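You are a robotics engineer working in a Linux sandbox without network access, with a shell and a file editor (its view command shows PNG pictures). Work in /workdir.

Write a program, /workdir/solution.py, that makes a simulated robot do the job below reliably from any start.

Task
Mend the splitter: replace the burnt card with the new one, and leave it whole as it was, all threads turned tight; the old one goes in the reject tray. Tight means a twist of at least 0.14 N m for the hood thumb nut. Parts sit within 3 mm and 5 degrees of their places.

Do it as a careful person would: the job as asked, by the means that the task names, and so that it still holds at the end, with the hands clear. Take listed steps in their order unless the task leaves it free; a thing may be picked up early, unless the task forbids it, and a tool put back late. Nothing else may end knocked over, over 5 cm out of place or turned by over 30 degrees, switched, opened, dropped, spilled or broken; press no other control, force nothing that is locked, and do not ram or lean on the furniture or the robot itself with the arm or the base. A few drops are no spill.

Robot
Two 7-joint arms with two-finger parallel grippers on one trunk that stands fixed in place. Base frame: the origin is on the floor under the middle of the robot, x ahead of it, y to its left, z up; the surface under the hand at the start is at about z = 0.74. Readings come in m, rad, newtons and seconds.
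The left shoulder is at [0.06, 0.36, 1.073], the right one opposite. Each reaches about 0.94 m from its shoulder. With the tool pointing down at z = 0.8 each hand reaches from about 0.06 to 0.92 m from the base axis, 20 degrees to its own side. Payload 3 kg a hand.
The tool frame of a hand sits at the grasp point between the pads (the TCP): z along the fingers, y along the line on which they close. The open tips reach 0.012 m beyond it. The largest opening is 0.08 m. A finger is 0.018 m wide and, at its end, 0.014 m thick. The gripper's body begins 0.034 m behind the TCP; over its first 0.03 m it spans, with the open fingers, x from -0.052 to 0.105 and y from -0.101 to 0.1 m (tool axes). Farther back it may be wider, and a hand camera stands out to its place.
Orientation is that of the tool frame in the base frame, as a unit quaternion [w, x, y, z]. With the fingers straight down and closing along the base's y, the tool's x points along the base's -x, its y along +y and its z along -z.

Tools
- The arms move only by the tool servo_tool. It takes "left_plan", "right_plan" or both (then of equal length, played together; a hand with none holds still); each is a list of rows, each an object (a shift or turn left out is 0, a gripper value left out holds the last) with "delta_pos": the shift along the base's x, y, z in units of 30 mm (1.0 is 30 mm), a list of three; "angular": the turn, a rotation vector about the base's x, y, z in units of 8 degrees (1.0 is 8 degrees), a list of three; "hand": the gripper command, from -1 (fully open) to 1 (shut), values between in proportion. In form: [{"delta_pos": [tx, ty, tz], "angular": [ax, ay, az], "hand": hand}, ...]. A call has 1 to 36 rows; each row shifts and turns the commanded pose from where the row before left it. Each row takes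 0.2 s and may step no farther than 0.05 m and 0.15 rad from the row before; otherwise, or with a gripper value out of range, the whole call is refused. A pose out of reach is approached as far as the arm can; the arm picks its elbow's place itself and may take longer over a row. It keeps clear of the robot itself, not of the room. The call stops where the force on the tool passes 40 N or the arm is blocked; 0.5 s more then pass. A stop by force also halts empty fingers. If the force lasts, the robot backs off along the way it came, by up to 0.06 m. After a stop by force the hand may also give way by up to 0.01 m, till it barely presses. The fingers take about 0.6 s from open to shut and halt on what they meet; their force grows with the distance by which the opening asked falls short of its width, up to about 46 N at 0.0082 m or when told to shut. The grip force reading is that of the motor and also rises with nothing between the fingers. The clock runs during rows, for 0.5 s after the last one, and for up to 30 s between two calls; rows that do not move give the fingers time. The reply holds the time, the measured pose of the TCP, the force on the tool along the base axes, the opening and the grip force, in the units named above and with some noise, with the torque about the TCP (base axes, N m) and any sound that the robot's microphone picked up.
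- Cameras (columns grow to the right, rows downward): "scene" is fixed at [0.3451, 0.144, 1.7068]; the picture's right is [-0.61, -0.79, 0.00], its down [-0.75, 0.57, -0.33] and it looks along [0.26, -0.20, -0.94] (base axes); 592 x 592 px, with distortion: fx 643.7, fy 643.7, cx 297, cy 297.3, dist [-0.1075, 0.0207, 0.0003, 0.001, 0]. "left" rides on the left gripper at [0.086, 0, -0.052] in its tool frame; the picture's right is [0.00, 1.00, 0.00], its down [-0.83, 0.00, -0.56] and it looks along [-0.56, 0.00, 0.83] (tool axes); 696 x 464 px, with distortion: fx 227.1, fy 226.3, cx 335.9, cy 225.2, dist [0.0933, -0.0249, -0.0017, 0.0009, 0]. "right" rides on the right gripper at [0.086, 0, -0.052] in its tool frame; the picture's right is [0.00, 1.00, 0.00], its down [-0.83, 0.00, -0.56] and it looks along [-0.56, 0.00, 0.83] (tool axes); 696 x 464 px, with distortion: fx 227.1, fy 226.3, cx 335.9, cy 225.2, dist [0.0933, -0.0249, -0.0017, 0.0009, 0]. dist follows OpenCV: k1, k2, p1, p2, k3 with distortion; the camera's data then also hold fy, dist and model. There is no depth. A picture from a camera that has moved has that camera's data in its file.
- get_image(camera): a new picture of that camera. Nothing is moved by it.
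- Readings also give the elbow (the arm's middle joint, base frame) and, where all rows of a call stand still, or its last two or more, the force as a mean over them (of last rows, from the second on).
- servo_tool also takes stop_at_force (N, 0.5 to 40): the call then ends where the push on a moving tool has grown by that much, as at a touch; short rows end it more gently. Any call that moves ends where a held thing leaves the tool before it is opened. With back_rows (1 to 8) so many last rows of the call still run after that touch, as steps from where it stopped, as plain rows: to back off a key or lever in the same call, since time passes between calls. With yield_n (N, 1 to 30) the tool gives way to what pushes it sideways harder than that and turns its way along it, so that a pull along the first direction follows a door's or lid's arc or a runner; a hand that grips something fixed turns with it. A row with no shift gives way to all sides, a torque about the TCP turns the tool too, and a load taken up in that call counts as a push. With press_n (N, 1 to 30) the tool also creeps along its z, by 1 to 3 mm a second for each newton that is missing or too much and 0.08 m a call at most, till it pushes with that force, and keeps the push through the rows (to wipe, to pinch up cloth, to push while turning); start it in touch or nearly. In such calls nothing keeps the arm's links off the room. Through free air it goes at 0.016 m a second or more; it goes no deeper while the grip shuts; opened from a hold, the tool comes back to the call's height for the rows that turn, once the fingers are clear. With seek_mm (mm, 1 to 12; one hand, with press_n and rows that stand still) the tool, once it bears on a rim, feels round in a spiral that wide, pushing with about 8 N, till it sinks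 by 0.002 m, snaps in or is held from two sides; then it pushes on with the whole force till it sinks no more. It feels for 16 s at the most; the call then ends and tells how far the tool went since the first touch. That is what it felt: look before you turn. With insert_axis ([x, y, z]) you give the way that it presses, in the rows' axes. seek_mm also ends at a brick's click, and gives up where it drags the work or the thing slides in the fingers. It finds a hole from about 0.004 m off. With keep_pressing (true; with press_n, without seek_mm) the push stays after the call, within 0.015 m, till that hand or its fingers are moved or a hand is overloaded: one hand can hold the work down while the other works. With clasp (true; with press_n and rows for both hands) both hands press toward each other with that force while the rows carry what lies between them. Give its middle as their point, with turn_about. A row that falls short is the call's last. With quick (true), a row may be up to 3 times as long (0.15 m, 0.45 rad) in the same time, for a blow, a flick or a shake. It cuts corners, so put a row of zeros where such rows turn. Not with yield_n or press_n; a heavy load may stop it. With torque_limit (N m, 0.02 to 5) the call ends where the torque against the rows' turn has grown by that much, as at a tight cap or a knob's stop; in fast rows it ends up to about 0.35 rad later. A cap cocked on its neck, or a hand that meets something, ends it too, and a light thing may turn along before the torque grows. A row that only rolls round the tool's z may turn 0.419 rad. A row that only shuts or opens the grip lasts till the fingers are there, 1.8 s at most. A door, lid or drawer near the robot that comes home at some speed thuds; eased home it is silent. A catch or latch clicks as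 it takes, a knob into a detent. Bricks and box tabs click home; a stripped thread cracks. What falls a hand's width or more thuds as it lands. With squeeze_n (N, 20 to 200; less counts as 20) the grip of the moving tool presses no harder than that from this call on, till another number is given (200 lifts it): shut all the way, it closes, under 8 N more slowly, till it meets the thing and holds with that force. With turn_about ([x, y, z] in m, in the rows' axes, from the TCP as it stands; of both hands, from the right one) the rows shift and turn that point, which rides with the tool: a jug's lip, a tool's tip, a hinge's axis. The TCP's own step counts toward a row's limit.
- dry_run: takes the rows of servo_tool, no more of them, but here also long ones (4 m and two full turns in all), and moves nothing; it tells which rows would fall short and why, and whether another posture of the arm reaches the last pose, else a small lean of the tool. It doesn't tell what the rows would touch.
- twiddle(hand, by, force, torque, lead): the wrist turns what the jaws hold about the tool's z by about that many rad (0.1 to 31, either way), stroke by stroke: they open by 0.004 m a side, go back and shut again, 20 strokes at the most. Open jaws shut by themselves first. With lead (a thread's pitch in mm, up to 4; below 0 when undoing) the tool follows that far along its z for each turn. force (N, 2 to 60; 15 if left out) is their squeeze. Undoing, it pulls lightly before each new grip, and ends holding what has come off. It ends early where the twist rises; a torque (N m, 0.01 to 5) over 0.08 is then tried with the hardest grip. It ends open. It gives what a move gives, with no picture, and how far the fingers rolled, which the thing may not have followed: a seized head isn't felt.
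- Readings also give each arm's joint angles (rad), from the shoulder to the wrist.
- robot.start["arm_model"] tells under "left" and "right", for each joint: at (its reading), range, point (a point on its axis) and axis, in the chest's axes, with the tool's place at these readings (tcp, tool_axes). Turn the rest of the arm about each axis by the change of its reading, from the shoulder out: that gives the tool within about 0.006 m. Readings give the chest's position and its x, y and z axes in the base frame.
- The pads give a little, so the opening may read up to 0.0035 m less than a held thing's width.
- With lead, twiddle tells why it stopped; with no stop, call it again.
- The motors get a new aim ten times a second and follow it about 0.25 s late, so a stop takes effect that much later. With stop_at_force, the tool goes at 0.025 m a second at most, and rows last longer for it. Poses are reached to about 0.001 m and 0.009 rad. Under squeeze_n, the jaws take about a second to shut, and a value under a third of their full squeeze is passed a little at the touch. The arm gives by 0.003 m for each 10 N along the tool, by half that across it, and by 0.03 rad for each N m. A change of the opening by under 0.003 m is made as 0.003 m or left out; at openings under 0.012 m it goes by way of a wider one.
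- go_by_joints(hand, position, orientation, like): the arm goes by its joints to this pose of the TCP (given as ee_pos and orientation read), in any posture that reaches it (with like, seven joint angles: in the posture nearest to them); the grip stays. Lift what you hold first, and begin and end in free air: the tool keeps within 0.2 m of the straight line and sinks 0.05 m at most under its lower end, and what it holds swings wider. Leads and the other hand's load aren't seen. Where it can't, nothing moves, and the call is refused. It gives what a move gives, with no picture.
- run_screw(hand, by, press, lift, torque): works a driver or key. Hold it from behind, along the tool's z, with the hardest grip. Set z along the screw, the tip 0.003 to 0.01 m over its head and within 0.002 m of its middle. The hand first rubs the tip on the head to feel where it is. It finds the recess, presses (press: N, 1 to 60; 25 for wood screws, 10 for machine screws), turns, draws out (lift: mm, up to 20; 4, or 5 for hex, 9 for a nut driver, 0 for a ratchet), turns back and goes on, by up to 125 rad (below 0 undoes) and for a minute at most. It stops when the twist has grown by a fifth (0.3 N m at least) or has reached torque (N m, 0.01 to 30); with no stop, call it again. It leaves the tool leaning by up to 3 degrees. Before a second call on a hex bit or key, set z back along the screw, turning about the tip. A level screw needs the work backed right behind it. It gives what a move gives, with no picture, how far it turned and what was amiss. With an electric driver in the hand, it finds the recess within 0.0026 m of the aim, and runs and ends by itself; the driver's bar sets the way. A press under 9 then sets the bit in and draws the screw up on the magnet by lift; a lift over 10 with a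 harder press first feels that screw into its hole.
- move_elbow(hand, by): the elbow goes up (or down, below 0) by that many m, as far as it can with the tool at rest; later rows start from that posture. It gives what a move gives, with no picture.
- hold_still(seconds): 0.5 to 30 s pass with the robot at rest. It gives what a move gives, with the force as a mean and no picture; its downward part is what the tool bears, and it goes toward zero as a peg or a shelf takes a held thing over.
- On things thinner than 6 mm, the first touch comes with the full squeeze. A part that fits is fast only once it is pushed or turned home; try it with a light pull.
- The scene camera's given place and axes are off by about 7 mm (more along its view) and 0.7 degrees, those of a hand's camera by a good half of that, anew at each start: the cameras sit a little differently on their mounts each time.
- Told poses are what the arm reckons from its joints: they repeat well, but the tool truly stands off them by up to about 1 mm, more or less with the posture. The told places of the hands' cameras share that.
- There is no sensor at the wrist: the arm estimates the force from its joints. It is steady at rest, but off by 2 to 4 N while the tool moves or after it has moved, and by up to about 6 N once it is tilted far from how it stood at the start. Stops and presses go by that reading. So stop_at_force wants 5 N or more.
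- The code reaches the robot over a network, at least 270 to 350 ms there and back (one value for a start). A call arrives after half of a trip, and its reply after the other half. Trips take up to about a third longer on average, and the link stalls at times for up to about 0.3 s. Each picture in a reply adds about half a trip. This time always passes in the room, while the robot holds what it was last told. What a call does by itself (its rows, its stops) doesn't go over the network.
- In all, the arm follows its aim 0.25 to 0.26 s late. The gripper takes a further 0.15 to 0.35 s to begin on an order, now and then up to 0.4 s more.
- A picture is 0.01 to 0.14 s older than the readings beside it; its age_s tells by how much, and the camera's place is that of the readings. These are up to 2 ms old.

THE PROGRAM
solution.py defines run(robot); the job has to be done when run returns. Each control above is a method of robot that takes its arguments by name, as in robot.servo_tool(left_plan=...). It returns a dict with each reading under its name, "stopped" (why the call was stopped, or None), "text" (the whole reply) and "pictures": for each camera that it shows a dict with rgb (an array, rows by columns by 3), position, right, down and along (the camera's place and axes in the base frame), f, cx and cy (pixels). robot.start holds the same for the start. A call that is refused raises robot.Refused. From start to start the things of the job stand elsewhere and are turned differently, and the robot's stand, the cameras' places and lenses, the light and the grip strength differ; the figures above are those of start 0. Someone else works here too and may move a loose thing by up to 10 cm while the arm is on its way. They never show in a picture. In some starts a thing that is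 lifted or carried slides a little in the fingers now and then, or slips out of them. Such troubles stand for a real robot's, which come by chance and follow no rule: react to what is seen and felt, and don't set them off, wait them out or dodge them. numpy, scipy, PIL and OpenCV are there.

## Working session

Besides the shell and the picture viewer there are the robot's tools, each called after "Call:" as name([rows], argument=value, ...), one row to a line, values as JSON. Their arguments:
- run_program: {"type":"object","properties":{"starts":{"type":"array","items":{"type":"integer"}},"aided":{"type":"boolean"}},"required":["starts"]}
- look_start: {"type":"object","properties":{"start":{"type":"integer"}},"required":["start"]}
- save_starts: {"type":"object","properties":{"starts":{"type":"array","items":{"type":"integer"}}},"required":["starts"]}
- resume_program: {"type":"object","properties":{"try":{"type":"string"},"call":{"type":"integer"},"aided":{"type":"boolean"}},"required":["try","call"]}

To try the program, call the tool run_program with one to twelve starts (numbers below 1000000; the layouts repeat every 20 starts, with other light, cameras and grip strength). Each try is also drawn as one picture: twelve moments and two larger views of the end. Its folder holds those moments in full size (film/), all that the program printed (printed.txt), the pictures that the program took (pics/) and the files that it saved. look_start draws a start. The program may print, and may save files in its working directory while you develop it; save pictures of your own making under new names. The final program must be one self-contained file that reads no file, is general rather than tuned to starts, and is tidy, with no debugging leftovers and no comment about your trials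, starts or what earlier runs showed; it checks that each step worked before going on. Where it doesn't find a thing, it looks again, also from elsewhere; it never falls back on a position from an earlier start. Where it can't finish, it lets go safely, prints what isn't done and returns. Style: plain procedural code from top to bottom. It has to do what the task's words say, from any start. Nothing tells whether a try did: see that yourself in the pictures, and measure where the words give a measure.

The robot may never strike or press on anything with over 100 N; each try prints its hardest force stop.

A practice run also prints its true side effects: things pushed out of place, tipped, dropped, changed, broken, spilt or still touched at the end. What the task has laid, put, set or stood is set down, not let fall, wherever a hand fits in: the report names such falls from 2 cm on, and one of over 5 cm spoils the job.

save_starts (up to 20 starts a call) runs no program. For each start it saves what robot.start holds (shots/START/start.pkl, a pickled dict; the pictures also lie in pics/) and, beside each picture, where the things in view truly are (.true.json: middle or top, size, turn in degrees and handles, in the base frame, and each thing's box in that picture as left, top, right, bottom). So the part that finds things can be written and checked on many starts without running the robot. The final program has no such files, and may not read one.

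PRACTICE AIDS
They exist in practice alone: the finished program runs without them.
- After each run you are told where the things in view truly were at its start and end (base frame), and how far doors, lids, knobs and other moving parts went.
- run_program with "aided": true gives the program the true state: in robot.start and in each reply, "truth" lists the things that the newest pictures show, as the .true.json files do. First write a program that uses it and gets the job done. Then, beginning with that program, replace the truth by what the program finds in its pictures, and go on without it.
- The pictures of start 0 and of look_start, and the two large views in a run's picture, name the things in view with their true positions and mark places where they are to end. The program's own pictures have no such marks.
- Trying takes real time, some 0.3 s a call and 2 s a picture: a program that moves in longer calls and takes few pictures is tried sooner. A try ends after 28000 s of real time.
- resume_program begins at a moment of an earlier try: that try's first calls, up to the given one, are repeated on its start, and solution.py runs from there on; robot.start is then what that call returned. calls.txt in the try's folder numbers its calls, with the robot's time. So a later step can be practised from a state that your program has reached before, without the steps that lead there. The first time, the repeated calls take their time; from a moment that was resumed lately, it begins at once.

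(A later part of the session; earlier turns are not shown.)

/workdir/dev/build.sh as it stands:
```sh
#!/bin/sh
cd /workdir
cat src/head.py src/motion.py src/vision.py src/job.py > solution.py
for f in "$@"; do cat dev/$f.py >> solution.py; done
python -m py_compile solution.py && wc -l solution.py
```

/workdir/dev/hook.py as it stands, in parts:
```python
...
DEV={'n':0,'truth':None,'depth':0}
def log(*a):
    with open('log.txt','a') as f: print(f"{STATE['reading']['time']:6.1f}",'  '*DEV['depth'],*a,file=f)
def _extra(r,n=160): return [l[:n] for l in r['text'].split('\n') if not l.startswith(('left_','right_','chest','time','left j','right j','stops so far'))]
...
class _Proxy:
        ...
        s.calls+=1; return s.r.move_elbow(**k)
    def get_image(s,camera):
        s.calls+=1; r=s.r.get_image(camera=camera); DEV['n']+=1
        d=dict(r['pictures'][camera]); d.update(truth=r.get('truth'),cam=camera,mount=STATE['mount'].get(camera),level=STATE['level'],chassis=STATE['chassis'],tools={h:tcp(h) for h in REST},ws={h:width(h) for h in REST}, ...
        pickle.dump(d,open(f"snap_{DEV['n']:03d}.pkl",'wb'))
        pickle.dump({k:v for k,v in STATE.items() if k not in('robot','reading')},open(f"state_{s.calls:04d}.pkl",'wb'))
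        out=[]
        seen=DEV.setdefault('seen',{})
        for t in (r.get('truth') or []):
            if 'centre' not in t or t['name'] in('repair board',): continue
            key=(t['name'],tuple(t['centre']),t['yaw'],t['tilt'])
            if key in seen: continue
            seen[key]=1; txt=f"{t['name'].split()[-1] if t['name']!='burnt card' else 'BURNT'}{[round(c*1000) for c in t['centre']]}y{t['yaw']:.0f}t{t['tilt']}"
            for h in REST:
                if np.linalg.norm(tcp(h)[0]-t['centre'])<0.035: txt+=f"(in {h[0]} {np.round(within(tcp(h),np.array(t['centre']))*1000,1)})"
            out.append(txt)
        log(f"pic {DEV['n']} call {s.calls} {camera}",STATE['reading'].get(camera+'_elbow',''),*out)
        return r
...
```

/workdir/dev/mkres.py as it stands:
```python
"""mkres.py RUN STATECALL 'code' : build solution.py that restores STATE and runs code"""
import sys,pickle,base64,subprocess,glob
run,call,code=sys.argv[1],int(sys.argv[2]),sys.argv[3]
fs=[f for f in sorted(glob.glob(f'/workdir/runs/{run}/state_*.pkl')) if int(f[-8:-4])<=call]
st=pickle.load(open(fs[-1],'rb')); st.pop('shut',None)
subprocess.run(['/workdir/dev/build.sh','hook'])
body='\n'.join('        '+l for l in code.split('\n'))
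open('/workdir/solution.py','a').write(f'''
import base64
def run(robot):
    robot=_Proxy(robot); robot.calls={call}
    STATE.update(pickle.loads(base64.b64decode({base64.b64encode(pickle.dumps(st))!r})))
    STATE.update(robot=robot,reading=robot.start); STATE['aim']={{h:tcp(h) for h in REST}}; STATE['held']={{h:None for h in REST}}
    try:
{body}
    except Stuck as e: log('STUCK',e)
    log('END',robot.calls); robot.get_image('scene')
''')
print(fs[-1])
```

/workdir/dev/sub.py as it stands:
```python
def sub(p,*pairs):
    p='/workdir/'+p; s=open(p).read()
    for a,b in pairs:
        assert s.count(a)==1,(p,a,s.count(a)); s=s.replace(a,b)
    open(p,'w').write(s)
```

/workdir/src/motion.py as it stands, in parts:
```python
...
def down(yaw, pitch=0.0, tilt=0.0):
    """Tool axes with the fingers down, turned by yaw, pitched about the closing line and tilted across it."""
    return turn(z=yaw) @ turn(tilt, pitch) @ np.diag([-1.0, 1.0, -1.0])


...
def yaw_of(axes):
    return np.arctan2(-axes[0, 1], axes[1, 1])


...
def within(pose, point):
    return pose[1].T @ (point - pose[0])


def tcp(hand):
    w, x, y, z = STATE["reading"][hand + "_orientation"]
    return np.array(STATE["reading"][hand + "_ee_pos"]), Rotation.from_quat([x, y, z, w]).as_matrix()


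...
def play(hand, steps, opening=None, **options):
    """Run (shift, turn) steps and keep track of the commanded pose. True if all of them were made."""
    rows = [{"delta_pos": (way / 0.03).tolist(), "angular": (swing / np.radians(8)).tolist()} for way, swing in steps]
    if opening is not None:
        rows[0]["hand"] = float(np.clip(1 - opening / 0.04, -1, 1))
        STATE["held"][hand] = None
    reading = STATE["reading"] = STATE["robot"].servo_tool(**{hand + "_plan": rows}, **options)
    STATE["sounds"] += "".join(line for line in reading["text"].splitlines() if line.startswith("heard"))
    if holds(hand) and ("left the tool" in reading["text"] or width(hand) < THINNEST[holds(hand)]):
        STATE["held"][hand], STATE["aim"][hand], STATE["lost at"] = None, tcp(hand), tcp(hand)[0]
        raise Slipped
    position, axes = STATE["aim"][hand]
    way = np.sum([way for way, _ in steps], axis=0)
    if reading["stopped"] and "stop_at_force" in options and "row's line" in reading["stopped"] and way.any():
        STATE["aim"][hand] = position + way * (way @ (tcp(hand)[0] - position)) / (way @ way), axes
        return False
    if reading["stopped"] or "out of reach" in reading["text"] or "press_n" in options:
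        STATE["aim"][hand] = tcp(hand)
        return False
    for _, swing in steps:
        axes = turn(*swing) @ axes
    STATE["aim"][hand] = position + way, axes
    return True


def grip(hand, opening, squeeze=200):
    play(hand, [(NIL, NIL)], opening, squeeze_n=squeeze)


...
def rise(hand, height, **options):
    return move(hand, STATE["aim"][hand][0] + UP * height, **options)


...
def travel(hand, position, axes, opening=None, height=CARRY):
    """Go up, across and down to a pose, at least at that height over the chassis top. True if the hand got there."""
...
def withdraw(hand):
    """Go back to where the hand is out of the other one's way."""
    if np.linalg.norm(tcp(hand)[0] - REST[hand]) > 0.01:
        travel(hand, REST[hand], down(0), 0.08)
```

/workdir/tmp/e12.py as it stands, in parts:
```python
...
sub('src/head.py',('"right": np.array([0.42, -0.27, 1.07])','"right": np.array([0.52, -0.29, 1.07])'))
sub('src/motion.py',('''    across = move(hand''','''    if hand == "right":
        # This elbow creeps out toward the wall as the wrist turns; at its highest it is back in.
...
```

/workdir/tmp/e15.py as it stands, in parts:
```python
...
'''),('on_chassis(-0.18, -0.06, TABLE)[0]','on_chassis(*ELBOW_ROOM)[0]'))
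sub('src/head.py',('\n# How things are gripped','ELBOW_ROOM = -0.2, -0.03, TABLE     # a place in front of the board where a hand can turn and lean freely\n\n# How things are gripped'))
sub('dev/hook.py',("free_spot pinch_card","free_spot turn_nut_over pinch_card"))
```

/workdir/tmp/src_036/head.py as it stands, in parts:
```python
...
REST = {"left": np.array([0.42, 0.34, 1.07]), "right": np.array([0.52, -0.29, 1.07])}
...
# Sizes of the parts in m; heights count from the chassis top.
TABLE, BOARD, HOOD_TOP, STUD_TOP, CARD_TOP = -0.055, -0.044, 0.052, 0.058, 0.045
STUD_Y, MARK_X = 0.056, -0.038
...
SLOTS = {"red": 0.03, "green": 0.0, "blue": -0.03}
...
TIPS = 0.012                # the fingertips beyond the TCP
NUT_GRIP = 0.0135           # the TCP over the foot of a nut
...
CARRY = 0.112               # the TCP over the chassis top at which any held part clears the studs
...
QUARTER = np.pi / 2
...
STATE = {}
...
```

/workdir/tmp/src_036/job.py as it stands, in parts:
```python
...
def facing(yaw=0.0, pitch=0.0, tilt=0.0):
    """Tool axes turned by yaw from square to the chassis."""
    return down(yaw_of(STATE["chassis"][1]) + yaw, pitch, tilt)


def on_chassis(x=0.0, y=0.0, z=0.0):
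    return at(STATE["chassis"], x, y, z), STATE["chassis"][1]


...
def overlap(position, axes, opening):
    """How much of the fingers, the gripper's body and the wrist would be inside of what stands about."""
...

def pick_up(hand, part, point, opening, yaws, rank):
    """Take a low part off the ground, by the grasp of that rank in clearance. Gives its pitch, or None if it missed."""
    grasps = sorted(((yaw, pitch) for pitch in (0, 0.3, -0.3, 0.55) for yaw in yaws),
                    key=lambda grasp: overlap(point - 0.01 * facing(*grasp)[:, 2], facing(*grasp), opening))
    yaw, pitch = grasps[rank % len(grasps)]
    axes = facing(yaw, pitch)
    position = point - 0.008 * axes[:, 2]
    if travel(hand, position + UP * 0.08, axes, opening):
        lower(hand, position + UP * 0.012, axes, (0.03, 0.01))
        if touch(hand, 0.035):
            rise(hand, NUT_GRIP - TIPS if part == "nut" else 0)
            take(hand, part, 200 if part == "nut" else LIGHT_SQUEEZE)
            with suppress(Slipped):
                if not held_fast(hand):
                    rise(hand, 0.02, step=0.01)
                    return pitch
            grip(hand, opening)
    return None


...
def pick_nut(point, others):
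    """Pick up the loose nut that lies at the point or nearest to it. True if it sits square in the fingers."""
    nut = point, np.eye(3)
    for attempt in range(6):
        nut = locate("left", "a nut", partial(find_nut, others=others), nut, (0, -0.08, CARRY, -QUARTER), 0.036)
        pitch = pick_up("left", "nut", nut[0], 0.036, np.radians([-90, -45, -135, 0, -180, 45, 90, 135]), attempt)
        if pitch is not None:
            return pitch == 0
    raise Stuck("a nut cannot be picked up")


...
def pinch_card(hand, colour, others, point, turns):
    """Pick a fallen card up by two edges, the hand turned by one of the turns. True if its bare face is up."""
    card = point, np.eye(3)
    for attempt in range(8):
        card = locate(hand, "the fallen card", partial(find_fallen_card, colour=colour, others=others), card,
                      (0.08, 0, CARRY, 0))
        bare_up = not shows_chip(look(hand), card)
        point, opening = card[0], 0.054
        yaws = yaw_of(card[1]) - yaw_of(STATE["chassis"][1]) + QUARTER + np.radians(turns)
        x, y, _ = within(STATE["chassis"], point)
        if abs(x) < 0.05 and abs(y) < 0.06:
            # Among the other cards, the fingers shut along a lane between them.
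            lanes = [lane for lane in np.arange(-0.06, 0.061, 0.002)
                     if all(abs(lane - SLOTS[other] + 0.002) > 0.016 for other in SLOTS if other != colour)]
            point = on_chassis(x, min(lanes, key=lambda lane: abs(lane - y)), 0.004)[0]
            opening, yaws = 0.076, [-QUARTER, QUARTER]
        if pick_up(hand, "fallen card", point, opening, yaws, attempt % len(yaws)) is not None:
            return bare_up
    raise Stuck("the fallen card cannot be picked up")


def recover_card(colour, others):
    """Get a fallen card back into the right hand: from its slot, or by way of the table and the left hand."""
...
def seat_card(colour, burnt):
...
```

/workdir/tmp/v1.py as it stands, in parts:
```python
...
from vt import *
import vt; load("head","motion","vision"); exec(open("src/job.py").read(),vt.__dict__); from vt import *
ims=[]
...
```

```bash
cd /workdir && grep -h -A7 'pick_up right fallen card.*0.0760' runs/02[4-9]*/log.txt runs/03[0-4]*/log.txt | grep -v '= grip' | cut -c1-170 | head -24; python dev/mkres.py 038_start148 327 "def show(t):
    r=STATE['reading']; log(t,r['right_elbow'],r['right_joint angles'],_fmt(tcp('right')),_extra(r))
show('start'); grip('right',0.06); rise('right',0.135); show('risen')
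p0=tcp('right')[0]
for i in range(1,6):
    STATE['reading']=robot.move_elbow(hand='right',by=0.1); show('up')
    if STATE['reading']['right_elbow'][1]<-0.37: break
    f=i/6
    position=p0+(REST['right']-p0)*f; way=position-STATE['aim']['right'][0]
    play('right',[(way/2,UP*0.131)]*2); show('leg')
    if STATE['reading']['right_elbow'][1]<-0.37: break
STATE['reading']=robot.r.go_by_joints(hand='right',position=list(REST['right']),orientation=[0,0,1,0],like=[0.15,-0.2,0,2.2,0,1.1,0.2]); show('gbj')
"
```

```text
 502.2        > pick_up right fallen card [611.8 124.2 798.9] 0.0760 [-1.5708, 1.5708] 0 call 277
 513.9          = lower right -> True r p=[612.3 124.  819.5]r[  0.3   0.  -89.8] F=[-0.6, 0.5, 1.9] Mz=0.09 w=0.0757 g=0.0
 518.2          = touch right 0.0350 -> True r p=[612.3 123.4 807.1]r[  0.    0.  -89.8] F=[-0.7, 1.2, 0.9] Mz=0.14 w=0.0757 g=0.0
 525.2          = held_fast right -> True r p=[613.8 122.9 809.7]r[  0.3   0.1 -89.8] F=[2.7, -0.2, -0.5] Mz=0.0 w=0.0434 g=17.3
 526.9        < pick_up -> None r p=[612.  123.5 809.2]r[  0.3   0.1 -89.8] F=[-0.9, 1.1, -0.2] Mz=0.05 w=0.0754 g=0.1
 534.2        pic 11 call 295 right [0.3028, -0.1559, 1.1491] hood[635, 361, 777]y-90t0 card[614, 121, 804]y90t111
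--
 535.9        > pick_up right fallen card [612.4 124.2 798.9] 0.0760 [-1.5708, 1.5708] 1 call 297
 540.5          EV r p=[641.9 126.  906.9]r[-18.    9.4  56. ] F=[0.4, 2.7, 0.5] Mz=0.01 w=0.0754 g=0.1 {} ['right hand out of reach, approached as far as the arm can: ro
 540.5        < pick_up -> None r p=[641.9 126.  906.9]r[-18.    9.4  56. ] F=[0.4, 2.7, 0.5] Mz=0.01 w=0.0754 g=0.1
 544.7        EV r p=[653.  123.5 906. ]r[-15.    6.3  41.4] F=[-1.9, 1.1, 1.5] Mz=0.18 w=0.0754 g=0.0 {} ['right hand out of reach, approached as far as the arm can: row
 545.9        pic 13 call 303 right [0.301, -0.1401, 1.0871]
 545.9        = seek right -> [610.2 121.2 827.7]r[  -0.    -0.  -176.8] 
 547.7        pic 14 call 305 right [0.301, -0.1401, 1.0871]
 547.7        = dark_share green -> 0.0000 
 547.7        > pick_up right fallen card [610.2 122.2 798.9] 0.0760 [-1.5708, 1.5708] 0 call 305
 550.5          EV r p=[651.  123.2 905.8]r[-15.1   6.3  38.1] F=[-1.3, 2.1, -1.0] Mz=0.12 w=0.0754 g=0.0 {} ['right hand out of reach, approached as far as the arm can: 
 550.5        < pick_up -> None r p=[651.  123.2 905.8]r[-15.1   6.3  38.1] F=[-1.3, 2.1, -1.0] Mz=0.12 w=0.0754 g=0.0
 555.4        pic 15 call 311 right [0.3, -0.1548, 1.1571]
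 555.4        = seek right -> [612.5 127.5 816.7]r[  -0.    -0.  -172.9] 
 557.1        pic 16 call 313 right [0.3, -0.1548, 1.1571]
 557.1        = dark_share green -> 0.0000 
 557.1        > pick_up right fallen card [612.5 128.2 798.9] 0.0760 [-1.5708, 1.5708] 1 call 313
 569.2          = lower right -> True r p=[612.6 131.5 820. ]r[-13.1  13.4  89.2] F=[-0.9, 1.9, 1.4] Mz=0.09 w=0.0754 g=0.0
1257 solution.py
/workdir/runs/038_start148/state_0307.pkl
```

Call:
resume_program(try="038_start148", call=330, aided=true)

```text
start 148: the program ran to its end; ended at 624 s after 12 calls; force stops 0; side effects: none; picture: runs/040_start148/film.png
truly, at the start (base frame, m): card hood middle [0.615, 0.12, 0.821], turned -90.0 degrees; card middle [0.58, -0.043, 0.777], turned -90.0 degrees; hood thumb nut middle [0.615, 0.176, 0.852], turned -90.0 degrees; hood thumb nut middle [0.615, 0.064, 0.852], turned -90.0 degrees; reject tray top [0.655, -0.135, 0.755], turned -90.0 degrees; reject tray middle [0.655, -0.135, 0.762], turned -90.0 degrees; splitter chassis middle [0.613, 0.12, 0.802], turned -90.0 degrees; repair board middle [0.625, 0.12, 0.751], turned -90.0 degrees; splitter leaflet middle [0.863, 0.182, 0.873], turned -94.0 degrees
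truly, at the end (base frame, m): card hood middle [0.633, 0.356, 0.777], turned -90.0 degrees; card middle [0.615, 0.147, 0.819], turned -90.0 degrees; card middle [0.604, 0.119, 0.803], turned 82.0 degrees; card middle [0.412, 0.082, 0.744], turned 96.0 degrees; hood thumb nut middle [0.564, 0.284, 0.756], turned 103.0 degrees; hood thumb nut middle [0.563, 0.326, 0.756], turned 110.0 degrees; burnt card middle [0.663, -0.135, 0.759], turned -179.0 degrees; reject tray top [0.655, -0.135, 0.755], turned -90.0 degrees; reject tray middle [0.655, -0.135, 0.762], turned -90.0 degrees; splitter chassis middle [0.613, 0.12, 0.802], turned -90.0 degrees; repair board middle [0.625, 0.12, 0.751], turned -90.0 degrees
```

```bash
cd /workdir && grep -v '= grip' runs/040_start148/log.txt | cut -c1-200
```

```text
 607.1  start [0.0849, -0.0849, 1.247] [1.688, 0.81, -0.759, 2.033, 0.916, 0.688, 1.899] [413.3  91.  772.6]r[ -0.5   0.1 -90.6] []
 609.9  risen [0.0522, -0.136, 1.3108] [1.937, 0.607, -1.089, 2.084, 0.714, 0.892, 2.016] [413.2  91.  908.3]r[ -0.4   0.3 -90.6] []
 611.1  up [0.059, -0.1409, 1.3151] [1.909, 0.578, -1.054, 2.087, 0.674, 0.873, 2.04] [413.3  91.  908. ]r[ -0.5   0.1 -90.6] ['right hand out of reach, approached as far as the arm can: row 1']
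 612.3  leg [0.0741, -0.1931, 1.3529] [1.957, 0.389, -1.171, 2.231, 0.503, 0.819, 1.768] [430.3  27.7 936.1]r[ -0.1   0.2 -75.2] []
 613.8  up [0.1129, -0.2301, 1.3681] [1.637, 0.23, -0.838, 2.246, 0.25, 0.759, 1.946] [430.9  26.7 935.7]r[ -0.2   0.  -75.5] ['right hand out of reach, approached as far as the arm can: row 1']
 615.2  leg [0.1231, -0.294, 1.387] [1.587, 0.042, -0.894, 2.34, 0.045, 0.782, 1.716] [448.3 -36.5 962.8]r[ -0.4   0.1 -60.4] []
 616.3  up [0.1231, -0.294, 1.387] [1.588, 0.042, -0.894, 2.339, 0.045, 0.784, 1.717] [448.2 -36.3 962.7]r[ -0.5   0.1 -60.5] ['right hand out of reach, approached as far as the arm can: row 1']
 617.5  leg [0.126, -0.36, 1.393] [1.499, -0.143, -0.925, 2.393, -0.155, 0.841, 1.475] [ 466.4 -100.4  990.2]r[ -0.1   0.  -45.3] []
 618.6  up [0.1261, -0.359, 1.393] [1.501, -0.14, -0.923, 2.391, -0.154, 0.843, 1.48] [466.4 -99.9 989.8]r[ -0.2  -0.1 -45.5] ['right hand out of reach, approached as far as the arm can: row 1']
 619.8  ELBOW right [0.1208, -0.419, 1.3878] [ 483.5 -163.  1017. ]r[ -0.3   0.1 -30.5]
 619.8  leg [0.1208, -0.419, 1.3878] [1.435, -0.302, -0.974, 2.402, -0.312, 0.942, 1.204] [ 483.5 -163.  1017. ]r[ -0.3   0.1 -30.5] []
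 623.1  gbj [0.0631, -0.3522, 1.3989] [0.054, -0.244, 0.091, 2.344, 0.03, 1.038, 0.133] [ 520.5 -290.2 1070. ]r[ 0.2 -0.1 -0.3] []
 623.1  END 337
 623.1  pic 1 call 338 scene  hood[633, 356, 777]y-90t0 card[615, 147, 819]y-90t0 card[604, 119, 803]y82t92 card[412, 82, 744]y96t90 nut[564, 284, 756]y103t0 nut[563, 326, 756]y110t0 BURNT[663, -135, 
```

```bash
cd /workdir && for f in $(grep -l 'pick_up right fallen card.*0.0760' runs/02[4-9]*/log.txt runs/03[0-4]*/log.txt); do echo $f; awk '/pick_up right fallen card.*0.0760/{n=1} n' $f | awk '/< pinch_card/{print;exit} {print}' | grep -v -e '= grip' -e 'EV r' -e seek -e dark_sh| sed 's/F=\[.*Mz=[^ ]*//' | cut -c1-150; done | tail -42; cat dev/drop.sh
```

```text
runs/031_start102/log.txt
 502.2        > pick_up right fallen card [611.8 124.2 798.9] 0.0760 [-1.5708, 1.5708] 0 call 277
 513.9          = lower right -> True r p=[612.3 124.  819.5]r[  0.3   0.  -89.8]  w=0.0757 g=0.0
 518.2          = touch right 0.0350 -> True r p=[612.3 123.4 807.1]r[  0.    0.  -89.8]  w=0.0757 g=0.0
 525.2          = held_fast right -> True r p=[613.8 122.9 809.7]r[  0.3   0.1 -89.8]  w=0.0434 g=17.3
 526.9        < pick_up -> None r p=[612.  123.5 809.2]r[  0.3   0.1 -89.8]  w=0.0754 g=0.1
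 534.2        pic 11 call 295 right [0.3028, -0.1559, 1.1491] hood[635, 361, 777]y-90t0 card[614, 121, 804]y90t111
 535.9        pic 12 call 297 right [0.3028, -0.1559, 1.1491]
 535.9        > pick_up right fallen card [612.4 124.2 798.9] 0.0760 [-1.5708, 1.5708] 1 call 297
 540.5        < pick_up -> None r p=[641.9 126.  906.9]r[-18.    9.4  56. ]  w=0.0754 g=0.1
 545.9        pic 13 call 303 right [0.301, -0.1401, 1.0871]
 547.7        pic 14 call 305 right [0.301, -0.1401, 1.0871]
 547.7        > pick_up right fallen card [610.2 122.2 798.9] 0.0760 [-1.5708, 1.5708] 0 call 305
 550.5        < pick_up -> None r p=[651.  123.2 905.8]r[-15.1   6.3  38.1]  w=0.0754 g=0.0
 555.4        pic 15 call 311 right [0.3, -0.1548, 1.1571]
 557.1        pic 16 call 313 right [0.3, -0.1548, 1.1571]
 557.1        > pick_up right fallen card [612.5 128.2 798.9] 0.0760 [-1.5708, 1.5708] 1 call 313
 569.2          = lower right -> True r p=[612.6 131.5 820. ]r[-13.1  13.4  89.2]  w=0.0754 g=0.0
 572.2          = touch right 0.0350 -> True r p=[613.1 131.  819.9]r[-13.4  12.9  89.5]  w=0.0754 g=0.0
 577.5          = held_fast right -> False r p=[612.5 130.4 824.1]r[-13.4  13.3  89.7]  w=0.0434 g=18.3
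 578.9        < pick_up -> 0.3000 r p=[612.6 130.4 844.4]r[-13.4  13.3  89.8]  w=0.0434 g=18.6
 578.9      < pinch_card -> True r p=[612.6 130.4 844.4]r[-13.4  13.3  89.8]  w=0.0434 g=18.6
#!/bin/sh
# drop.sh x y yaw : drop the new card from there
python dev/mkres.py 022_start102 234 "_ps=pick_spare
def fake(colour,burnt):
    globals()['pick_spare']=_ps
    STATE['held']['right']='card'
    travel('right', on_chassis($1,$2,${4:-CARRY})[0], facing($3))
    grip('right',0.03); STATE['lost at']=tcp('right')[0]; play('right',[(NIL,NIL)]*3); raise Slipped
globals()['pick_spare']=fake
seat_card('green', on_chassis(0.04,-0.255,BOARD)[0]); log('elbow',DEV.get('el'))"
```

```bash
cd /workdir && python - <<'E'
import sys; sys.path.insert(0,'dev')
from sub import sub
sub('src/motion.py',('''    """Go back to where the hand is out of the other one's way."""
    if np.linalg.norm(tcp(hand)[0] - REST[hand]) > 0.01:
        travel(hand, REST[hand], down(0), 0.08)
''','''    """Go back to where the hand is out of the other one's way."""
    if hand == "right" and np.linalg.norm(tcp(hand)[0] - REST[hand]) > 0.01:
        # Going by its joints unwinds the arm, whose elbow would otherwise come to rest against the wall.
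        rise(hand, max(STATE["level"] + CARRY + 0.04 - tcp(hand)[0][2], 0), step=0.025)
        with suppress(STATE["robot"].Refused):
            STATE["reading"] = STATE["robot"].go_by_joints(hand=hand, position=REST[hand].tolist(), orientation=[0, 0, 1, 0],
                                                           like=STATE["robot"].start["right_joint angles"])
            STATE["aim"][hand] = tcp(hand)
    if np.linalg.norm(tcp(hand)[0] - REST[hand]) > 0.01:
        travel(hand, REST[hand], down(0), 0.08)
'''))
sub('src/job.py',('''def pick_up(hand, part, point, opening, yaws, rank):
    """Take a low part off the ground, by the grasp of that rank in clearance. Gives its pitch, or None if it missed."""
    grasps = sorted(((yaw, pitch) for pitch in (0, 0.3, -0.3, 0.55) for yaw in yaws),
                    key=lambda grasp: overlap(point - 0.01 * facing(*grasp)[:, 2], facing(*grasp), opening))
    yaw, pitch = grasps[rank % len(grasps)]
    axes = facing(yaw, pitch)
    position = point - 0.008 * axes[:, 2]
''','''def grasps(point, opening, yaws):
    """The tool axes for taking a low part, those with the most room first."""
    return sorted((facing(yaw, pitch) for pitch in (0, 0.3, -0.3, 0.55) for yaw in yaws),
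                  key=lambda axes: overlap(point - 0.01 * axes[:, 2], axes, opening))


def pick_up(hand, part, point, axes, opening, gap):
    """Feel for the ground beside a low part and take it, with that gap under the fingertips. True if it came along."""
    position = point - 0.008 * axes[:, 2]
'''),('''            rise(hand, NUT_GRIP - TIPS if part == "nut" else 0)
''','''            rise(hand, gap, step=0.004)
'''),('''                    return pitch
            grip(hand, opening)
    return None
''','''                    return True
            grip(hand, opening)
    return False
'''),('''        pitch = pick_up("left", "nut", nut[0], 0.036, np.radians([-90, -45, -135, 0, -180, 45, 90, 135]), attempt)
        if pitch is not None:
            return pitch == 0
''','''        axes = grasps(nut[0], 0.036, np.radians([-90, -45, -135, 0, -180, 45, 90, 135]))[attempt]
        if pick_up("left", "nut", nut[0], axes, 0.036, NUT_GRIP - TIPS):
            return axes[2, 2] < -0.99
'''),('''        point, opening = card[0], 0.054
        yaws = yaw_of(card[1]) - yaw_of(STATE["chassis"][1]) + QUARTER + np.radians(turns)
        x, y, _ = within(STATE["chassis"], point)
        if abs(x) < 0.05 and abs(y) < 0.06:
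            # Among the other cards, the fingers shut along a lane between them.
            lanes = [lane for lane in np.arange(-0.06, 0.061, 0.002)
                     if all(abs(lane - SLOTS[other] + 0.002) > 0.016 for other in SLOTS if other != colour)]
            point = on_chassis(x, min(lanes, key=lambda lane: abs(lane - y)), 0.004)[0]
            opening, yaws = 0.076, [-QUARTER, QUARTER]
        if pick_up(hand, "fallen card", point, opening, yaws, attempt % len(yaws)) is not None:
            return bare_up
''','''        x, y, _ = within(STATE["chassis"], card[0])
        if abs(x) < 0.05 and abs(y) < 0.06:
            # Among the other cards, upright fingers shut along a lane between them, first over the empty socket.
            lanes = [lane for lane in np.arange(-0.06, 0.061, 0.002)
                     if all(abs(lane - SLOTS[other] + 0.002) > 0.016 for other in SLOTS if other != colour)]
            lane = min(lanes, key=lambda lane: abs(lane - y - (0, 0.012, -0.012, 0)[attempt // 2]))
            grasp = on_chassis(x, lane, 0.004)[0], facing(-QUARTER), 0.076, 0 if attempt % 2 else SOCKET_TOP
        else:
            yaws = yaw_of(card[1]) - yaw_of(STATE["chassis"][1]) + QUARTER + np.radians(turns)
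            grasp = card[0], grasps(card[0], 0.054, yaws)[attempt % len(yaws)], 0.054, 0
        if pick_up(hand, "fallen card", *grasp):
            return bare_up
'''))
sub('src/head.py',("TABLE, BOARD, HOOD_TOP, STUD_TOP, CARD_TOP = -0.055, -0.044, 0.052, 0.058, 0.045","TABLE, BOARD, SOCKET_TOP, CARD_TOP, HOOD_TOP, STUD_TOP = -0.055, -0.044, 0.008, 0.045, 0.052, 0.058"))
sub('dev/hook.py',('''    def get_image(s,camera):''','''    def go_by_joints(s,**k):
        s.calls+=1; r=s.r.go_by_joints(**k); STATE['reading']=r; log('gbj',r['right_elbow'],r['right_joint angles'],_extra(r)); return r
    def get_image(s,camera):'''))
E
cat > tmp/res148.txt <<'E'
robot.start={'right_joint angles':[0.157,-0.379,0.127,2.381,0.052,1.138,0.255]}
STATE['lost at']=np.array([0.6144,0.1211,0.9077])
burnt=np.array([0.6566,-0.1343,0.7628])
recover_card('green',[burnt])
seat_card('green',burnt)
withdraw('right'); log(DEV.get('el'))
E
python dev/mkres.py 036_start148 277 "$(cat tmp/res148.txt)"
```

```text
1269 solution.py
/workdir/runs/036_start148/state_0268.pkl
```

Call:
resume_program(try="036_start148", call=277, aided=true)

```text
start 148: the program crashed; ended at 607 s after 53 calls; force stops 0; side effects: none; picture: runs/041_start148/film.png
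truly, at the start (base frame, m): card hood middle [0.615, 0.12, 0.821], turned -90.0 degrees; card middle [0.58, -0.043, 0.777], turned -90.0 degrees; hood thumb nut middle [0.615, 0.176, 0.852], turned -90.0 degrees; hood thumb nut middle [0.615, 0.064, 0.852], turned -90.0 degrees; reject tray top [0.655, -0.135, 0.755], turned -90.0 degrees; reject tray middle [0.655, -0.135, 0.762], turned -90.0 degrees; splitter chassis middle [0.613, 0.12, 0.802], turned -90.0 degrees; repair board middle [0.625, 0.12, 0.751], turned -90.0 degrees; splitter leaflet middle [0.863, 0.182, 0.873], turned -94.0 degrees
truly, at the end (base frame, m): card hood middle [0.633, 0.356, 0.777], turned -90.0 degrees; card middle [0.614, 0.147, 0.819], turned -90.0 degrees; card middle [0.508, 0.08, 0.752], turned 180.0 degrees; card middle [0.614, 0.087, 0.819], turned -90.0 degrees; hood thumb nut middle [0.564, 0.284, 0.756], turned 103.0 degrees; hood thumb nut middle [0.563, 0.326, 0.756], turned 110.0 degrees; burnt card middle [0.663, -0.135, 0.759], turned -179.0 degrees; reject tray top [0.655, -0.135, 0.755], turned -90.0 degrees; splitter chassis middle [0.613, 0.12, 0.802], turned -90.0 degrees; repair board middle [0.625, 0.12, 0.751], turned -90.0 degrees; reject tray middle [0.655, -0.135, 0.762], turned -90.0 degrees; splitter leaflet middle [0.863, 0.182, 0.873], turned -94.0 degrees
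Traceback (most recent call last):
  File "solution.py", line 1280, in run
    recover_card('green',[burnt])
    ~~~~~~~~~~~~^^^^^^^^^^^^^^^^^
  File "solution.py", line 1251, in g
    try: r=f(*a,**k)
           ~^^^^^^^^
  File "solution.py", line 1027, in recover_card
    return hand_over(pinch_card("left", colour, others, spot, [0]))
  File "solution.py", line 1251, in g
    try: r=f(*a,**k)
           ~^^^^^^^^
  File "solution.py", line 982, in hand_over
    travel("left", on_chassis(-0.12, 0.04, 0.15)[0], facing(-1.1))
    ~~~~~~^^^^^^^^^^^^^^^^^^^^^^^^^^^^^^^^^^^^^^^^^^^^^^^^^^^^^^^^
  File "solution.py", line 209, in travel
    across = move(hand, np.append(position[:2], max(position[2], level)), axes, opening)
  File "solution.py", line 182, in move
    if not play(hand, steps[first:first + rows], opening, **options):
           ~~~~^^^^^^^^^^^^^^^^^^^^^^^^^^^^^^^^^^^^^^^^^^^^^^^^^^^^^
  File "solution.py", line 1235, in play
    try: ok=_play(hand,steps,opening,**o)
            ~~~~~^^^^^^^^^^^^^^^^^^^^^^^^
  File "solution.py", line 131, in play
    raise Slipped
<run_path>.Slipped
```

```bash
cd /workdir && grep -v '= grip' runs/041_start148/log.txt | sed 's/F=\[.*Mz=[^ ]*//' | cut -c1-200
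```

```text
 499.7  > recover_card green [[ 656.6 -134.3  762.8]] call 277
 509.6    pic 1 call 281 right [0.346, -0.2652, 1.199] hood[633, 356, 777]y-90t0 card[614, 147, 819]y-90t0 card[596, 118, 803]y66t97 card[614, 87, 819]y-90t0 nut[564, 284, 756]y103t0 nut[563, 326, 756
 509.6    = fit_card green 0.0060 -> None 
 509.6    > pinch_card right green [[ 656.6 -134.3  762.8]] [614.4 121.1 754.8] [0, 180, 90, 270] call 281
 520.2      pic 2 call 285 right [0.3191, -0.1749, 1.1448]
 520.2      = seek right -> [601.4 129.4 813.2]r[  0.   0. 180.] 
 521.9      pic 3 call 287 right [0.3191, -0.1749, 1.1448]
 521.9      > pick_up right fallen card [601.4 128.9 799.8] . 0.0760 0.0080 call 287
 533.3        = lower right -> True r p=[601.2 129.3 820.4]r[  0.5  -0.  -90.3]  w=0.0764 g=0.0
 537.5        = touch right 0.0350 -> True r p=[601.7 129.2 807.5]r[  0.1   0.1 -90.2]  w=0.0766 g=0.1
 543.5        = held_fast right -> False r p=[601.3 129.3 820.8]r[  0.4  -0.1 -90.3]  w=0.042 g=20.4
 544.9      < pick_up -> True r p=[601.3 128.8 840.8]r[  0.3  -0.1 -90.3]  w=0.042 g=20.3
 544.9    < pinch_card -> False r p=[601.3 128.8 840.8]r[  0.3  -0.1 -90.3]  w=0.042 g=20.3
 564.8    = touch right 0.0500 -> True r p=[414.6  92.9 752.6]r[  0.4  -0.  -90.3]  w=0.0414 g=19.0
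 568.0    = set_down right 0.0600 -> None r p=[413.8  92.2 772.8]r[  0.4  -0.  -90.3]  w=0.0595 g=0.0
 574.4    gbj [0.0629, -0.3529, 1.3999] [0.065, -0.244, 0.082, 2.342, 0.024, 1.042, 0.134] []
 574.4    > pinch_card left green [[ 656.6 -134.3  762.8]] [414.   91.4 740.8] [0] call 312
 578.0      pic 4 call 315 left [0.146, 0.258, 1.3707] card[415, 81, 742]y-80t92
 578.0      = seek left -> [414.1  75.2 747.1]r[ 0.  0. -0.] 
 579.7      pic 5 call 317 left [0.146, 0.258, 1.3707]
 579.7      > pick_up left fallen card [414.1  75.2 747.1] . 0.0540 0 call 317
 590.8        = lower left -> True l p=[413.5  75.8 767.4]r[-0.3 -0.1 90.2]  w=0.0538 g=0.0
 594.9        = touch left 0.0350 -> True l p=[413.7  76.1 752.3]r[ 0.  0. 90.]  w=0.0538 g=0.0
 599.3        = held_fast left -> False l p=[414.   75.4 757.3]r[ 0.  0. 90.]  w=0.0424 g=20.4
 600.7      < pick_up -> True l p=[413.8  75.2 777.6]r[ 0.   0.1 90. ]  w=0.0424 g=19.6
 600.7    < pinch_card -> True l p=[413.8  75.2 777.6]r[ 0.   0.1 90. ]  w=0.0424 g=19.6
 600.7    > hand_over True call 328
 606.5      SLIPPED l p=[452.6 116.8 926.6]r[-0.1 -0.1 16.4]  w=0.0304 g=0.1 ['stopped in row 10 (left hand): the held thing left the tool; the commanded pose is now the measured one'] call 330
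```

```bash
cd /workdir && cat > tmp/res148.txt <<'E'
robot.start={'right_joint angles':[0.157,-0.379,0.127,2.381,0.052,1.138,0.255]}
burnt=np.array([0.6566,-0.1343,0.7628])
_ps=pick_spare
def fake(colour,burnt):
    globals()['pick_spare']=_ps; STATE['lost at']=np.array([0.6144,0.1211,0.9077]); return False
globals()['pick_spare']=fake
seat_card('green',burnt)
withdraw('right'); log(DEV.get('el'))
E
python dev/mkres.py 036_start148 277 "$(cat tmp/res148.txt)"
```

```text
1269 solution.py
/workdir/runs/036_start148/state_0268.pkl
```

Call:
resume_program(try="036_start148", call=277, aided=true)

```text
start 148: the program ran to its end; ended at 818 s after 177 calls; force stops 0; side effects: vs green is still touched; picture: runs/042_start148/film.png
truly, at the start (base frame, m): card hood middle [0.615, 0.12, 0.821], turned -90.0 degrees; card middle [0.58, -0.043, 0.777], turned -90.0 degrees; hood thumb nut middle [0.615, 0.176, 0.852], turned -90.0 degrees; hood thumb nut middle [0.615, 0.064, 0.852], turned -90.0 degrees; reject tray top [0.655, -0.135, 0.755], turned -90.0 degrees; reject tray middle [0.655, -0.135, 0.762], turned -90.0 degrees; splitter chassis middle [0.613, 0.12, 0.802], turned -90.0 degrees; repair board middle [0.625, 0.12, 0.751], turned -90.0 degrees; splitter leaflet middle [0.863, 0.182, 0.873], turned -94.0 degrees
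truly, at the end (base frame, m): card hood middle [0.634, 0.356, 0.777], turned -90.0 degrees; card middle [0.615, 0.148, 0.819], turned -90.0 degrees; card middle [0.615, 0.12, 0.834], turned -91.0 degrees; card middle [0.615, 0.088, 0.819], turned -90.0 degrees; hood thumb nut middle [0.564, 0.285, 0.756], turned 103.0 degrees; hood thumb nut middle [0.564, 0.326, 0.756], turned 110.0 degrees; burnt card middle [0.663, -0.134, 0.759], turned -179.0 degrees; reject tray top [0.655, -0.135, 0.755], turned -90.0 degrees; splitter chassis middle [0.613, 0.12, 0.802], turned -90.0 degrees; repair board middle [0.625, 0.12, 0.751], turned -90.0 degrees; splitter leaflet middle [0.863, 0.182, 0.873], turned -94.0 degrees; reject tray middle [0.655, -0.135, 0.762], turned -90.0 degrees
```

```bash
cd /workdir && grep -v -e '= grip' -e '= lower' runs/042_start148/log.txt | sed 's/F=\[.*Mz=[^ ]*//' | cut -c1-170
```

```text
 499.7  > seat_card green [ 656.6 -134.3  762.8] call 277
 499.7    > recover_card green [[ 656.6 -134.3  762.8]] call 277
 509.6      pic 1 call 281 right [0.346, -0.2652, 1.199] hood[633, 356, 777]y-90t0 card[614, 147, 819]y-90t0 card[596, 118, 803]y66t97 card[614, 87, 819]y-90t0 nut[564, 2
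 509.6      = fit_card green 0.0060 -> None 
 509.6      > pinch_card right green [[ 656.6 -134.3  762.8]] [614.4 121.1 754.8] [0, 180, 90, 270] call 281
 520.2        pic 2 call 285 right [0.3191, -0.1749, 1.1448]
 520.2        = seek right -> [601.4 129.4 813.2]r[  0.   0. 180.] 
 521.9        pic 3 call 287 right [0.3191, -0.1749, 1.1448]
 521.9        > pick_up right fallen card [601.4 128.9 799.8] . 0.0760 0.0080 call 287
 537.5          = touch right 0.0350 -> True r p=[601.1 129.3 807.5]r[  0.1   0.1 -90.2]  w=0.0766 g=0.1
 543.7          = held_fast right -> False r p=[601.1 129.4 820.7]r[  0.    0.1 -89.9]  w=0.0422 g=20.6
 545.1        < pick_up -> True r p=[601.1 128.6 840.5]r[  0.    0.1 -89.9]  w=0.0422 g=19.9
 545.1      < pinch_card -> False r p=[601.1 128.6 840.5]r[  0.    0.1 -89.9]  w=0.0422 g=19.9
 563.4      = touch right 0.0500 -> True r p=[414.2  92.2 752.4]r[  0.    0.1 -89.9]  w=0.0416 g=18.8
 566.4      = set_down right 0.0600 -> None r p=[414.2  92.6 772.8]r[  0.    0.1 -89.9]  w=0.0597 g=0.1
 572.8      gbj [0.0631, -0.3531, 1.399] [0.063, -0.244, 0.084, 2.342, 0.023, 1.044, 0.136] []
 572.8      > pinch_card left green [[ 656.6 -134.3  762.8]] [414.   91.4 740.8] [0] call 311
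 576.6        pic 4 call 314 left [0.1458, 0.259, 1.3711] card[415, 80, 742]y-81t92
 576.6        = seek left -> [413.4  73.8 755.1]r[ 0.   0.  -2.2] 
 578.3        pic 5 call 316 left [0.1458, 0.259, 1.3711]
 578.3        > pick_up left fallen card [413.4  73.8 755.1] . 0.0540 0 call 316
 594.1          = touch left 0.0350 -> True l p=[413.7  74.4 752.3]r[ 0.3 -0.3 88.1]  w=0.0538 g=0.2
 598.3          = held_fast left -> False l p=[413.3  74.3 757.3]r[ 0.3 -0.1 88.1]  w=0.0424 g=20.5
 599.7        < pick_up -> True l p=[413.2  74.5 777.4]r[ 0.3 -0.1 88.1]  w=0.0424 g=20.3
 599.7      < pinch_card -> True l p=[413.2  74.5 777.4]r[ 0.3 -0.1 88.1]  w=0.0424 g=20.3
 599.7      > hand_over True call 327
 630.9      < hand_over -> None l p=[ 421.7  339.8 1071.2]r[0.2 0.2 0. ]  w=0.08 g=0.0
 630.9    < recover_card -> None r p=[500.  153.  971.7]r[ 0.1  0.  27.1]  w=0.0027 g=42.1
 630.9    > push_card green [0. 0. 0.] call 342
 634.8      pic 6 call 346 right [0.2931, -0.2071, 1.2431] card[613, 119, 887]y-71t90(in r [ 2.  -1.2 21.1])
 634.8      = seek right -> [614.3 120.8 795.8]r[ 0.   0.  -0.1] 
 636.7      > aim_card green call 347
 641.3        pic 7 call 350 left [0.219, 0.4379, 1.3481] card[613, 120, 887]y-91t90(in r [ 1.4 -1.2 21. ])
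 641.3        = fit_card green 0.0150 -> 0.69:[611.8 121.2 900.6]r[ 0.   0.3 -0.1] 
 641.3        = fit_card red 0.0080 -> 0.95:[613.7 150.8 840.5]r[ 0.   0.  -0.1] 
 641.3      < aim_card -> [616.1 120.8 848.2]r[-0.  -0.2 -0.1] r p=[614.4 121.2 908. ]r[ 0.   0.1 -0.1]  w=0.0027 g=41.4
 649.1      = touch right 0.0130 -> False r p=[616.3 121.  846.9]r[ 0.   0.  -0.1]  w=0.0027 g=42.5
 652.3      EV r p=[616.7 122.3 846.7]r[ 0.2 -0.1 -0.1]  w=0.0027 g=41.7 {'press_n': 30} []
 654.3    < push_card -> False r p=[615.7 120.7 855.2]r[-0.2 -0.2 -0.2]  w=0.0027 g=42.3
 657.7    > push_card green [0. 0. 0.] call 358
 661.7      pic 8 call 362 right [0.2919, -0.2061, 1.243] card[615, 147, 819]y-90t0
 661.7      = seek right -> [614.3 120.8 795.8]r[ 0.   0.  -0.1] 
 663.6      > aim_card green call 363
 668.4        pic 9 call 366 left [0.2178, 0.4521, 1.3432] card[613, 119, 887]y-91t90(in r [ 1.7 -1.6 21.1])
 668.4        = fit_card green 0.0150 -> 0.69:[612.3 120.6 900.6]r[0.1 0.9 0.1] 
 668.4        = fit_card red 0.0080 -> 0.95:[613.8 150.8 840.4]r[-0.  -0.4 -0.1] 
 668.4      < aim_card -> [616.1 120.8 848.3]r[-0.  -0.7 -0.1] r p=[614.8 120.6 908.1]r[0.1 0.2 0.1]  w=0.0027 g=42.2
 676.2      = touch right 0.0130 -> False r p=[616.  120.8 846.6]r[-0.1 -0.5 -0.3]  w=0.0027 g=42.4
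 679.4      EV r p=[616.6 122.6 846.7]r[-0.1 -0.5 -0.2]  w=0.0029 g=41.9 {'press_n': 30} []
 681.4    < push_card -> False r p=[616.1 120.5 853.5]r[-0.1 -0.5 -0.3]  w=0.0027 g=42.3
 684.8    > push_card green [ 0.  -0.7  0. ] call 374
 688.8      pic 10 call 378 right [0.2901, -0.205, 1.2451] card[613, 119, 888]y-71t90(in r [ 1.6 -1.4 20.5]) nut[564, 326, 756]y110t0
 688.8      = seek right -> [614.3 120.7 795.8]r[-0.   0.  -0.2] 
 690.7      > aim_card green call 379
 695.3        pic 11 call 382 left [0.2181, 0.4727, 1.335] card[613, 120, 887]y-91t91(in r [ 1.6 -1.1 21. ])
 695.3        = fit_card green 0.0150 -> 0.70:[612.2 121.1 900.7]r[ 0.   1.  -0.2] 
 695.3        = fit_card red 0.0080 -> 0.95:[613.9 150.7 840.3]r[-0.  -0.4 -0.2] 
 695.3      < aim_card -> [616.1 120.7 848.2]r[-0.  -0.9 -0.2] r p=[614.6 121.1 908. ]r[ 0.   0.1 -0.2]  w=0.0027 g=41.5
 703.1      = touch right 0.0130 -> False r p=[616.8 119.9 846.4]r[ 0.  -0.7 -0.2]  w=0.0027 g=42.1
 706.4      EV r p=[617.  121.2 846.4]r[ 0.  -0.7 -0.1]  w=0.0029 g=42.2 {'press_n': 30} []
 708.4    < push_card -> False r p=[616.4 119.8 854.2]r[ 0.  -0.6 -0.2]  w=0.0027 g=42.0
 711.8    > push_card green [0.  0.7 0. ] call 390
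 715.8      pic 12 call 394 right [0.289, -0.204, 1.245] card[614, 119, 888]y-71t90(in r [ 1.4 -1.  20.2])
 715.8      = seek right -> [614.2 120.7 795.8]r[-0.   0.  -0.2] 
 717.7      > aim_card green call 395
 722.5        pic 13 call 398 left [0.2191, 0.2601, 1.34] card[613, 120, 888]y-91t91(in r [ 1.4 -1.3 20. ])
 722.5        = fit_card green 0.0150 -> 0.69:[611.8 121.2 900.7]r[ 0.2  1.1 -0.2] 
 722.5        = fit_card red 0.0080 -> 0.97:[613.8 150.7 840.4]r[-0.  -0.3 -0.2] 
 722.5      < aim_card -> [616.2 120.7 848.1]r[-0.  -1.1 -0.2] r p=[614.4 121.2 908. ]r[ 0.2  0.  -0.2]  w=0.0027 g=41.7
 730.3      = touch right 0.0130 -> False r p=[616.1 120.9 846.8]r[-0.1 -1.1 -0.2]  w=0.0027 g=42.0
 733.5      EV r p=[616.5 122.7 846.2]r[-0.1 -1.  -0.1]  w=0.0029 g=42.3 {'press_n': 30} []
 735.5    < push_card -> False r p=[616.3 120.5 853.9]r[-0.1 -1.1 -0.2]  w=0.0027 g=42.2
 739.0    > push_card green [0.7 0.  0. ] call 406
 743.0      pic 14 call 410 right [0.2891, -0.202, 1.2449] card[613, 120, 888]y-71t91(in r [ 2.2 -1.1 20.1]) card[615, 87, 819]y-90t0
 743.0      = seek right -> [614.6 121.1 795.8]r[-0.   0.  -0.1] 
 744.9      > aim_card green call 411
 749.7        pic 15 call 414 left [0.2179, 0.56, 1.278] card[612, 120, 888]y-91t91(in r [ 1.9 -1.5 20.2])
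 749.7        = fit_card green 0.0150 -> 0.70:[612.1 121.5 900.8]r[0.3 1.7 0.1] 
 749.7        = fit_card red 0.0080 -> 0.94:[614.5 151.1 840.1]r[-0.  -0.2 -0.1] 
 749.7      < aim_card -> [616.1 121.  848.3]r[-0.  -1.4 -0.1] r p=[614.  121.4 908.2]r[0.3 0.2 0.1]  w=0.0027 g=42.2
 757.5      = touch right 0.0130 -> False r p=[616.8 121.4 846.6]r[-0.1 -1.5  0.1]  w=0.0027 g=42.1
 760.7      EV r p=[617.7 122.5 846.5]r[ 0.2 -1.4 -0.2]  w=0.0027 g=41.5 {'press_n': 30} []
 762.7    < push_card -> False r p=[617.1 120.7 854.1]r[ 0.1 -1.3 -0.3]  w=0.0027 g=42.3
 766.3    > push_card green [-0.7  0.   0. ] call 422
 770.4      pic 16 call 426 right [0.2883, -0.2021, 1.2451] hood[634, 356, 777]y-90t0 card[614, 119, 888]y-71t91(in r [ 1.8 -1.4 20.1])
 770.4      = seek right -> [614.6 121.1 795.8]r[-0.   0.  -0.2] 
 772.3      > aim_card green call 427
 777.1        pic 17 call 430 left [0.219, 0.5609, 1.2759] card[612, 120, 887]y-91t91(in r [ 2.4 -1.5 20.7])
 777.1        = fit_card green 0.0150 -> 0.70:[611.8 121.5 900.2]r[-0.1  1.4 -0. ] 
 777.1        = fit_card red 0.0080 -> 0.97:[614.3 151.1 840. ]r[-0.  -0.1 -0.2] 
 777.1      < aim_card -> [616.6 121.1 848.3]r[-0.  -1.5 -0.2] r p=[614.4 121.5 907.7]r[-0.1 -0.1  0. ]  w=0.0027 g=41.5
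 784.9      = touch right 0.0130 -> False r p=[615.7 121.2 846.4]r[ 0.  -1.5  0. ]  w=0.0027 g=42.3
 788.1      EV r p=[616.7 122.5 846.2]r[ 0.2 -1.5  0.1]  w=0.0027 g=42.2 {'press_n': 30} []
 790.1    < push_card -> False r p=[616.2 120.4 854.3]r[ 0.  -1.5  0. ]  w=0.0027 g=42.2
 793.7    > push_card green [0. 0. 0.] call 438
 797.7      pic 18 call 442 right [0.287, -0.2001, 1.245] card[615, 148, 819]y-90t0 card[613, 119, 888]y-71t91(in r [ 2.4 -1.3 20. ]) card[615, 88, 819]y-90t0
 797.7      = seek right -> [614.6 121.1 795.8]r[-0.   0.  -0.2] 
 799.6      > aim_card green call 443
 804.2        pic 19 call 446 left [0.2189, 0.552, 1.284]
 804.2        = fit_card green 0.0150 -> 0.69:[612.4 121.2 900.3]r[ 0.1  1.5 -0.3] 
 804.2        = fit_card red 0.0080 -> 0.95:[614.4 151.1 840. ]r[-0.  -0.3 -0.2] 
 804.2      < aim_card -> [616.4 121.1 848.3]r[-0.  -1.6 -0.2] r p=[614.7 121.2 907.7]r[ 0.1 -0.1 -0.3]  w=0.0027 g=42.0
 812.1      = touch right 0.0130 -> False r p=[616.3 121.3 846.2]r[ 0.  -1.8 -0.3]  w=0.0027 g=41.6
 815.3      EV r p=[617.  122.6 846.1]r[ 0.1 -1.7 -0.2]  w=0.0027 g=41.8 {'press_n': 30} []
 817.3    < push_card -> False r p=[616.7 120.9 853.8]r[ 0.  -1.7 -0.2]  w=0.0027 g=41.9
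 817.3  STUCK the new card does not snap into its slot
 817.3  END 453
 817.3  pic 20 call 454 scene  card[615, 120, 834]y-91t90(in r [ 2.3 -0.9 19.7]) nut[564, 285, 756]y103t0 BURNT[663, -134, 759]y-179t90
```

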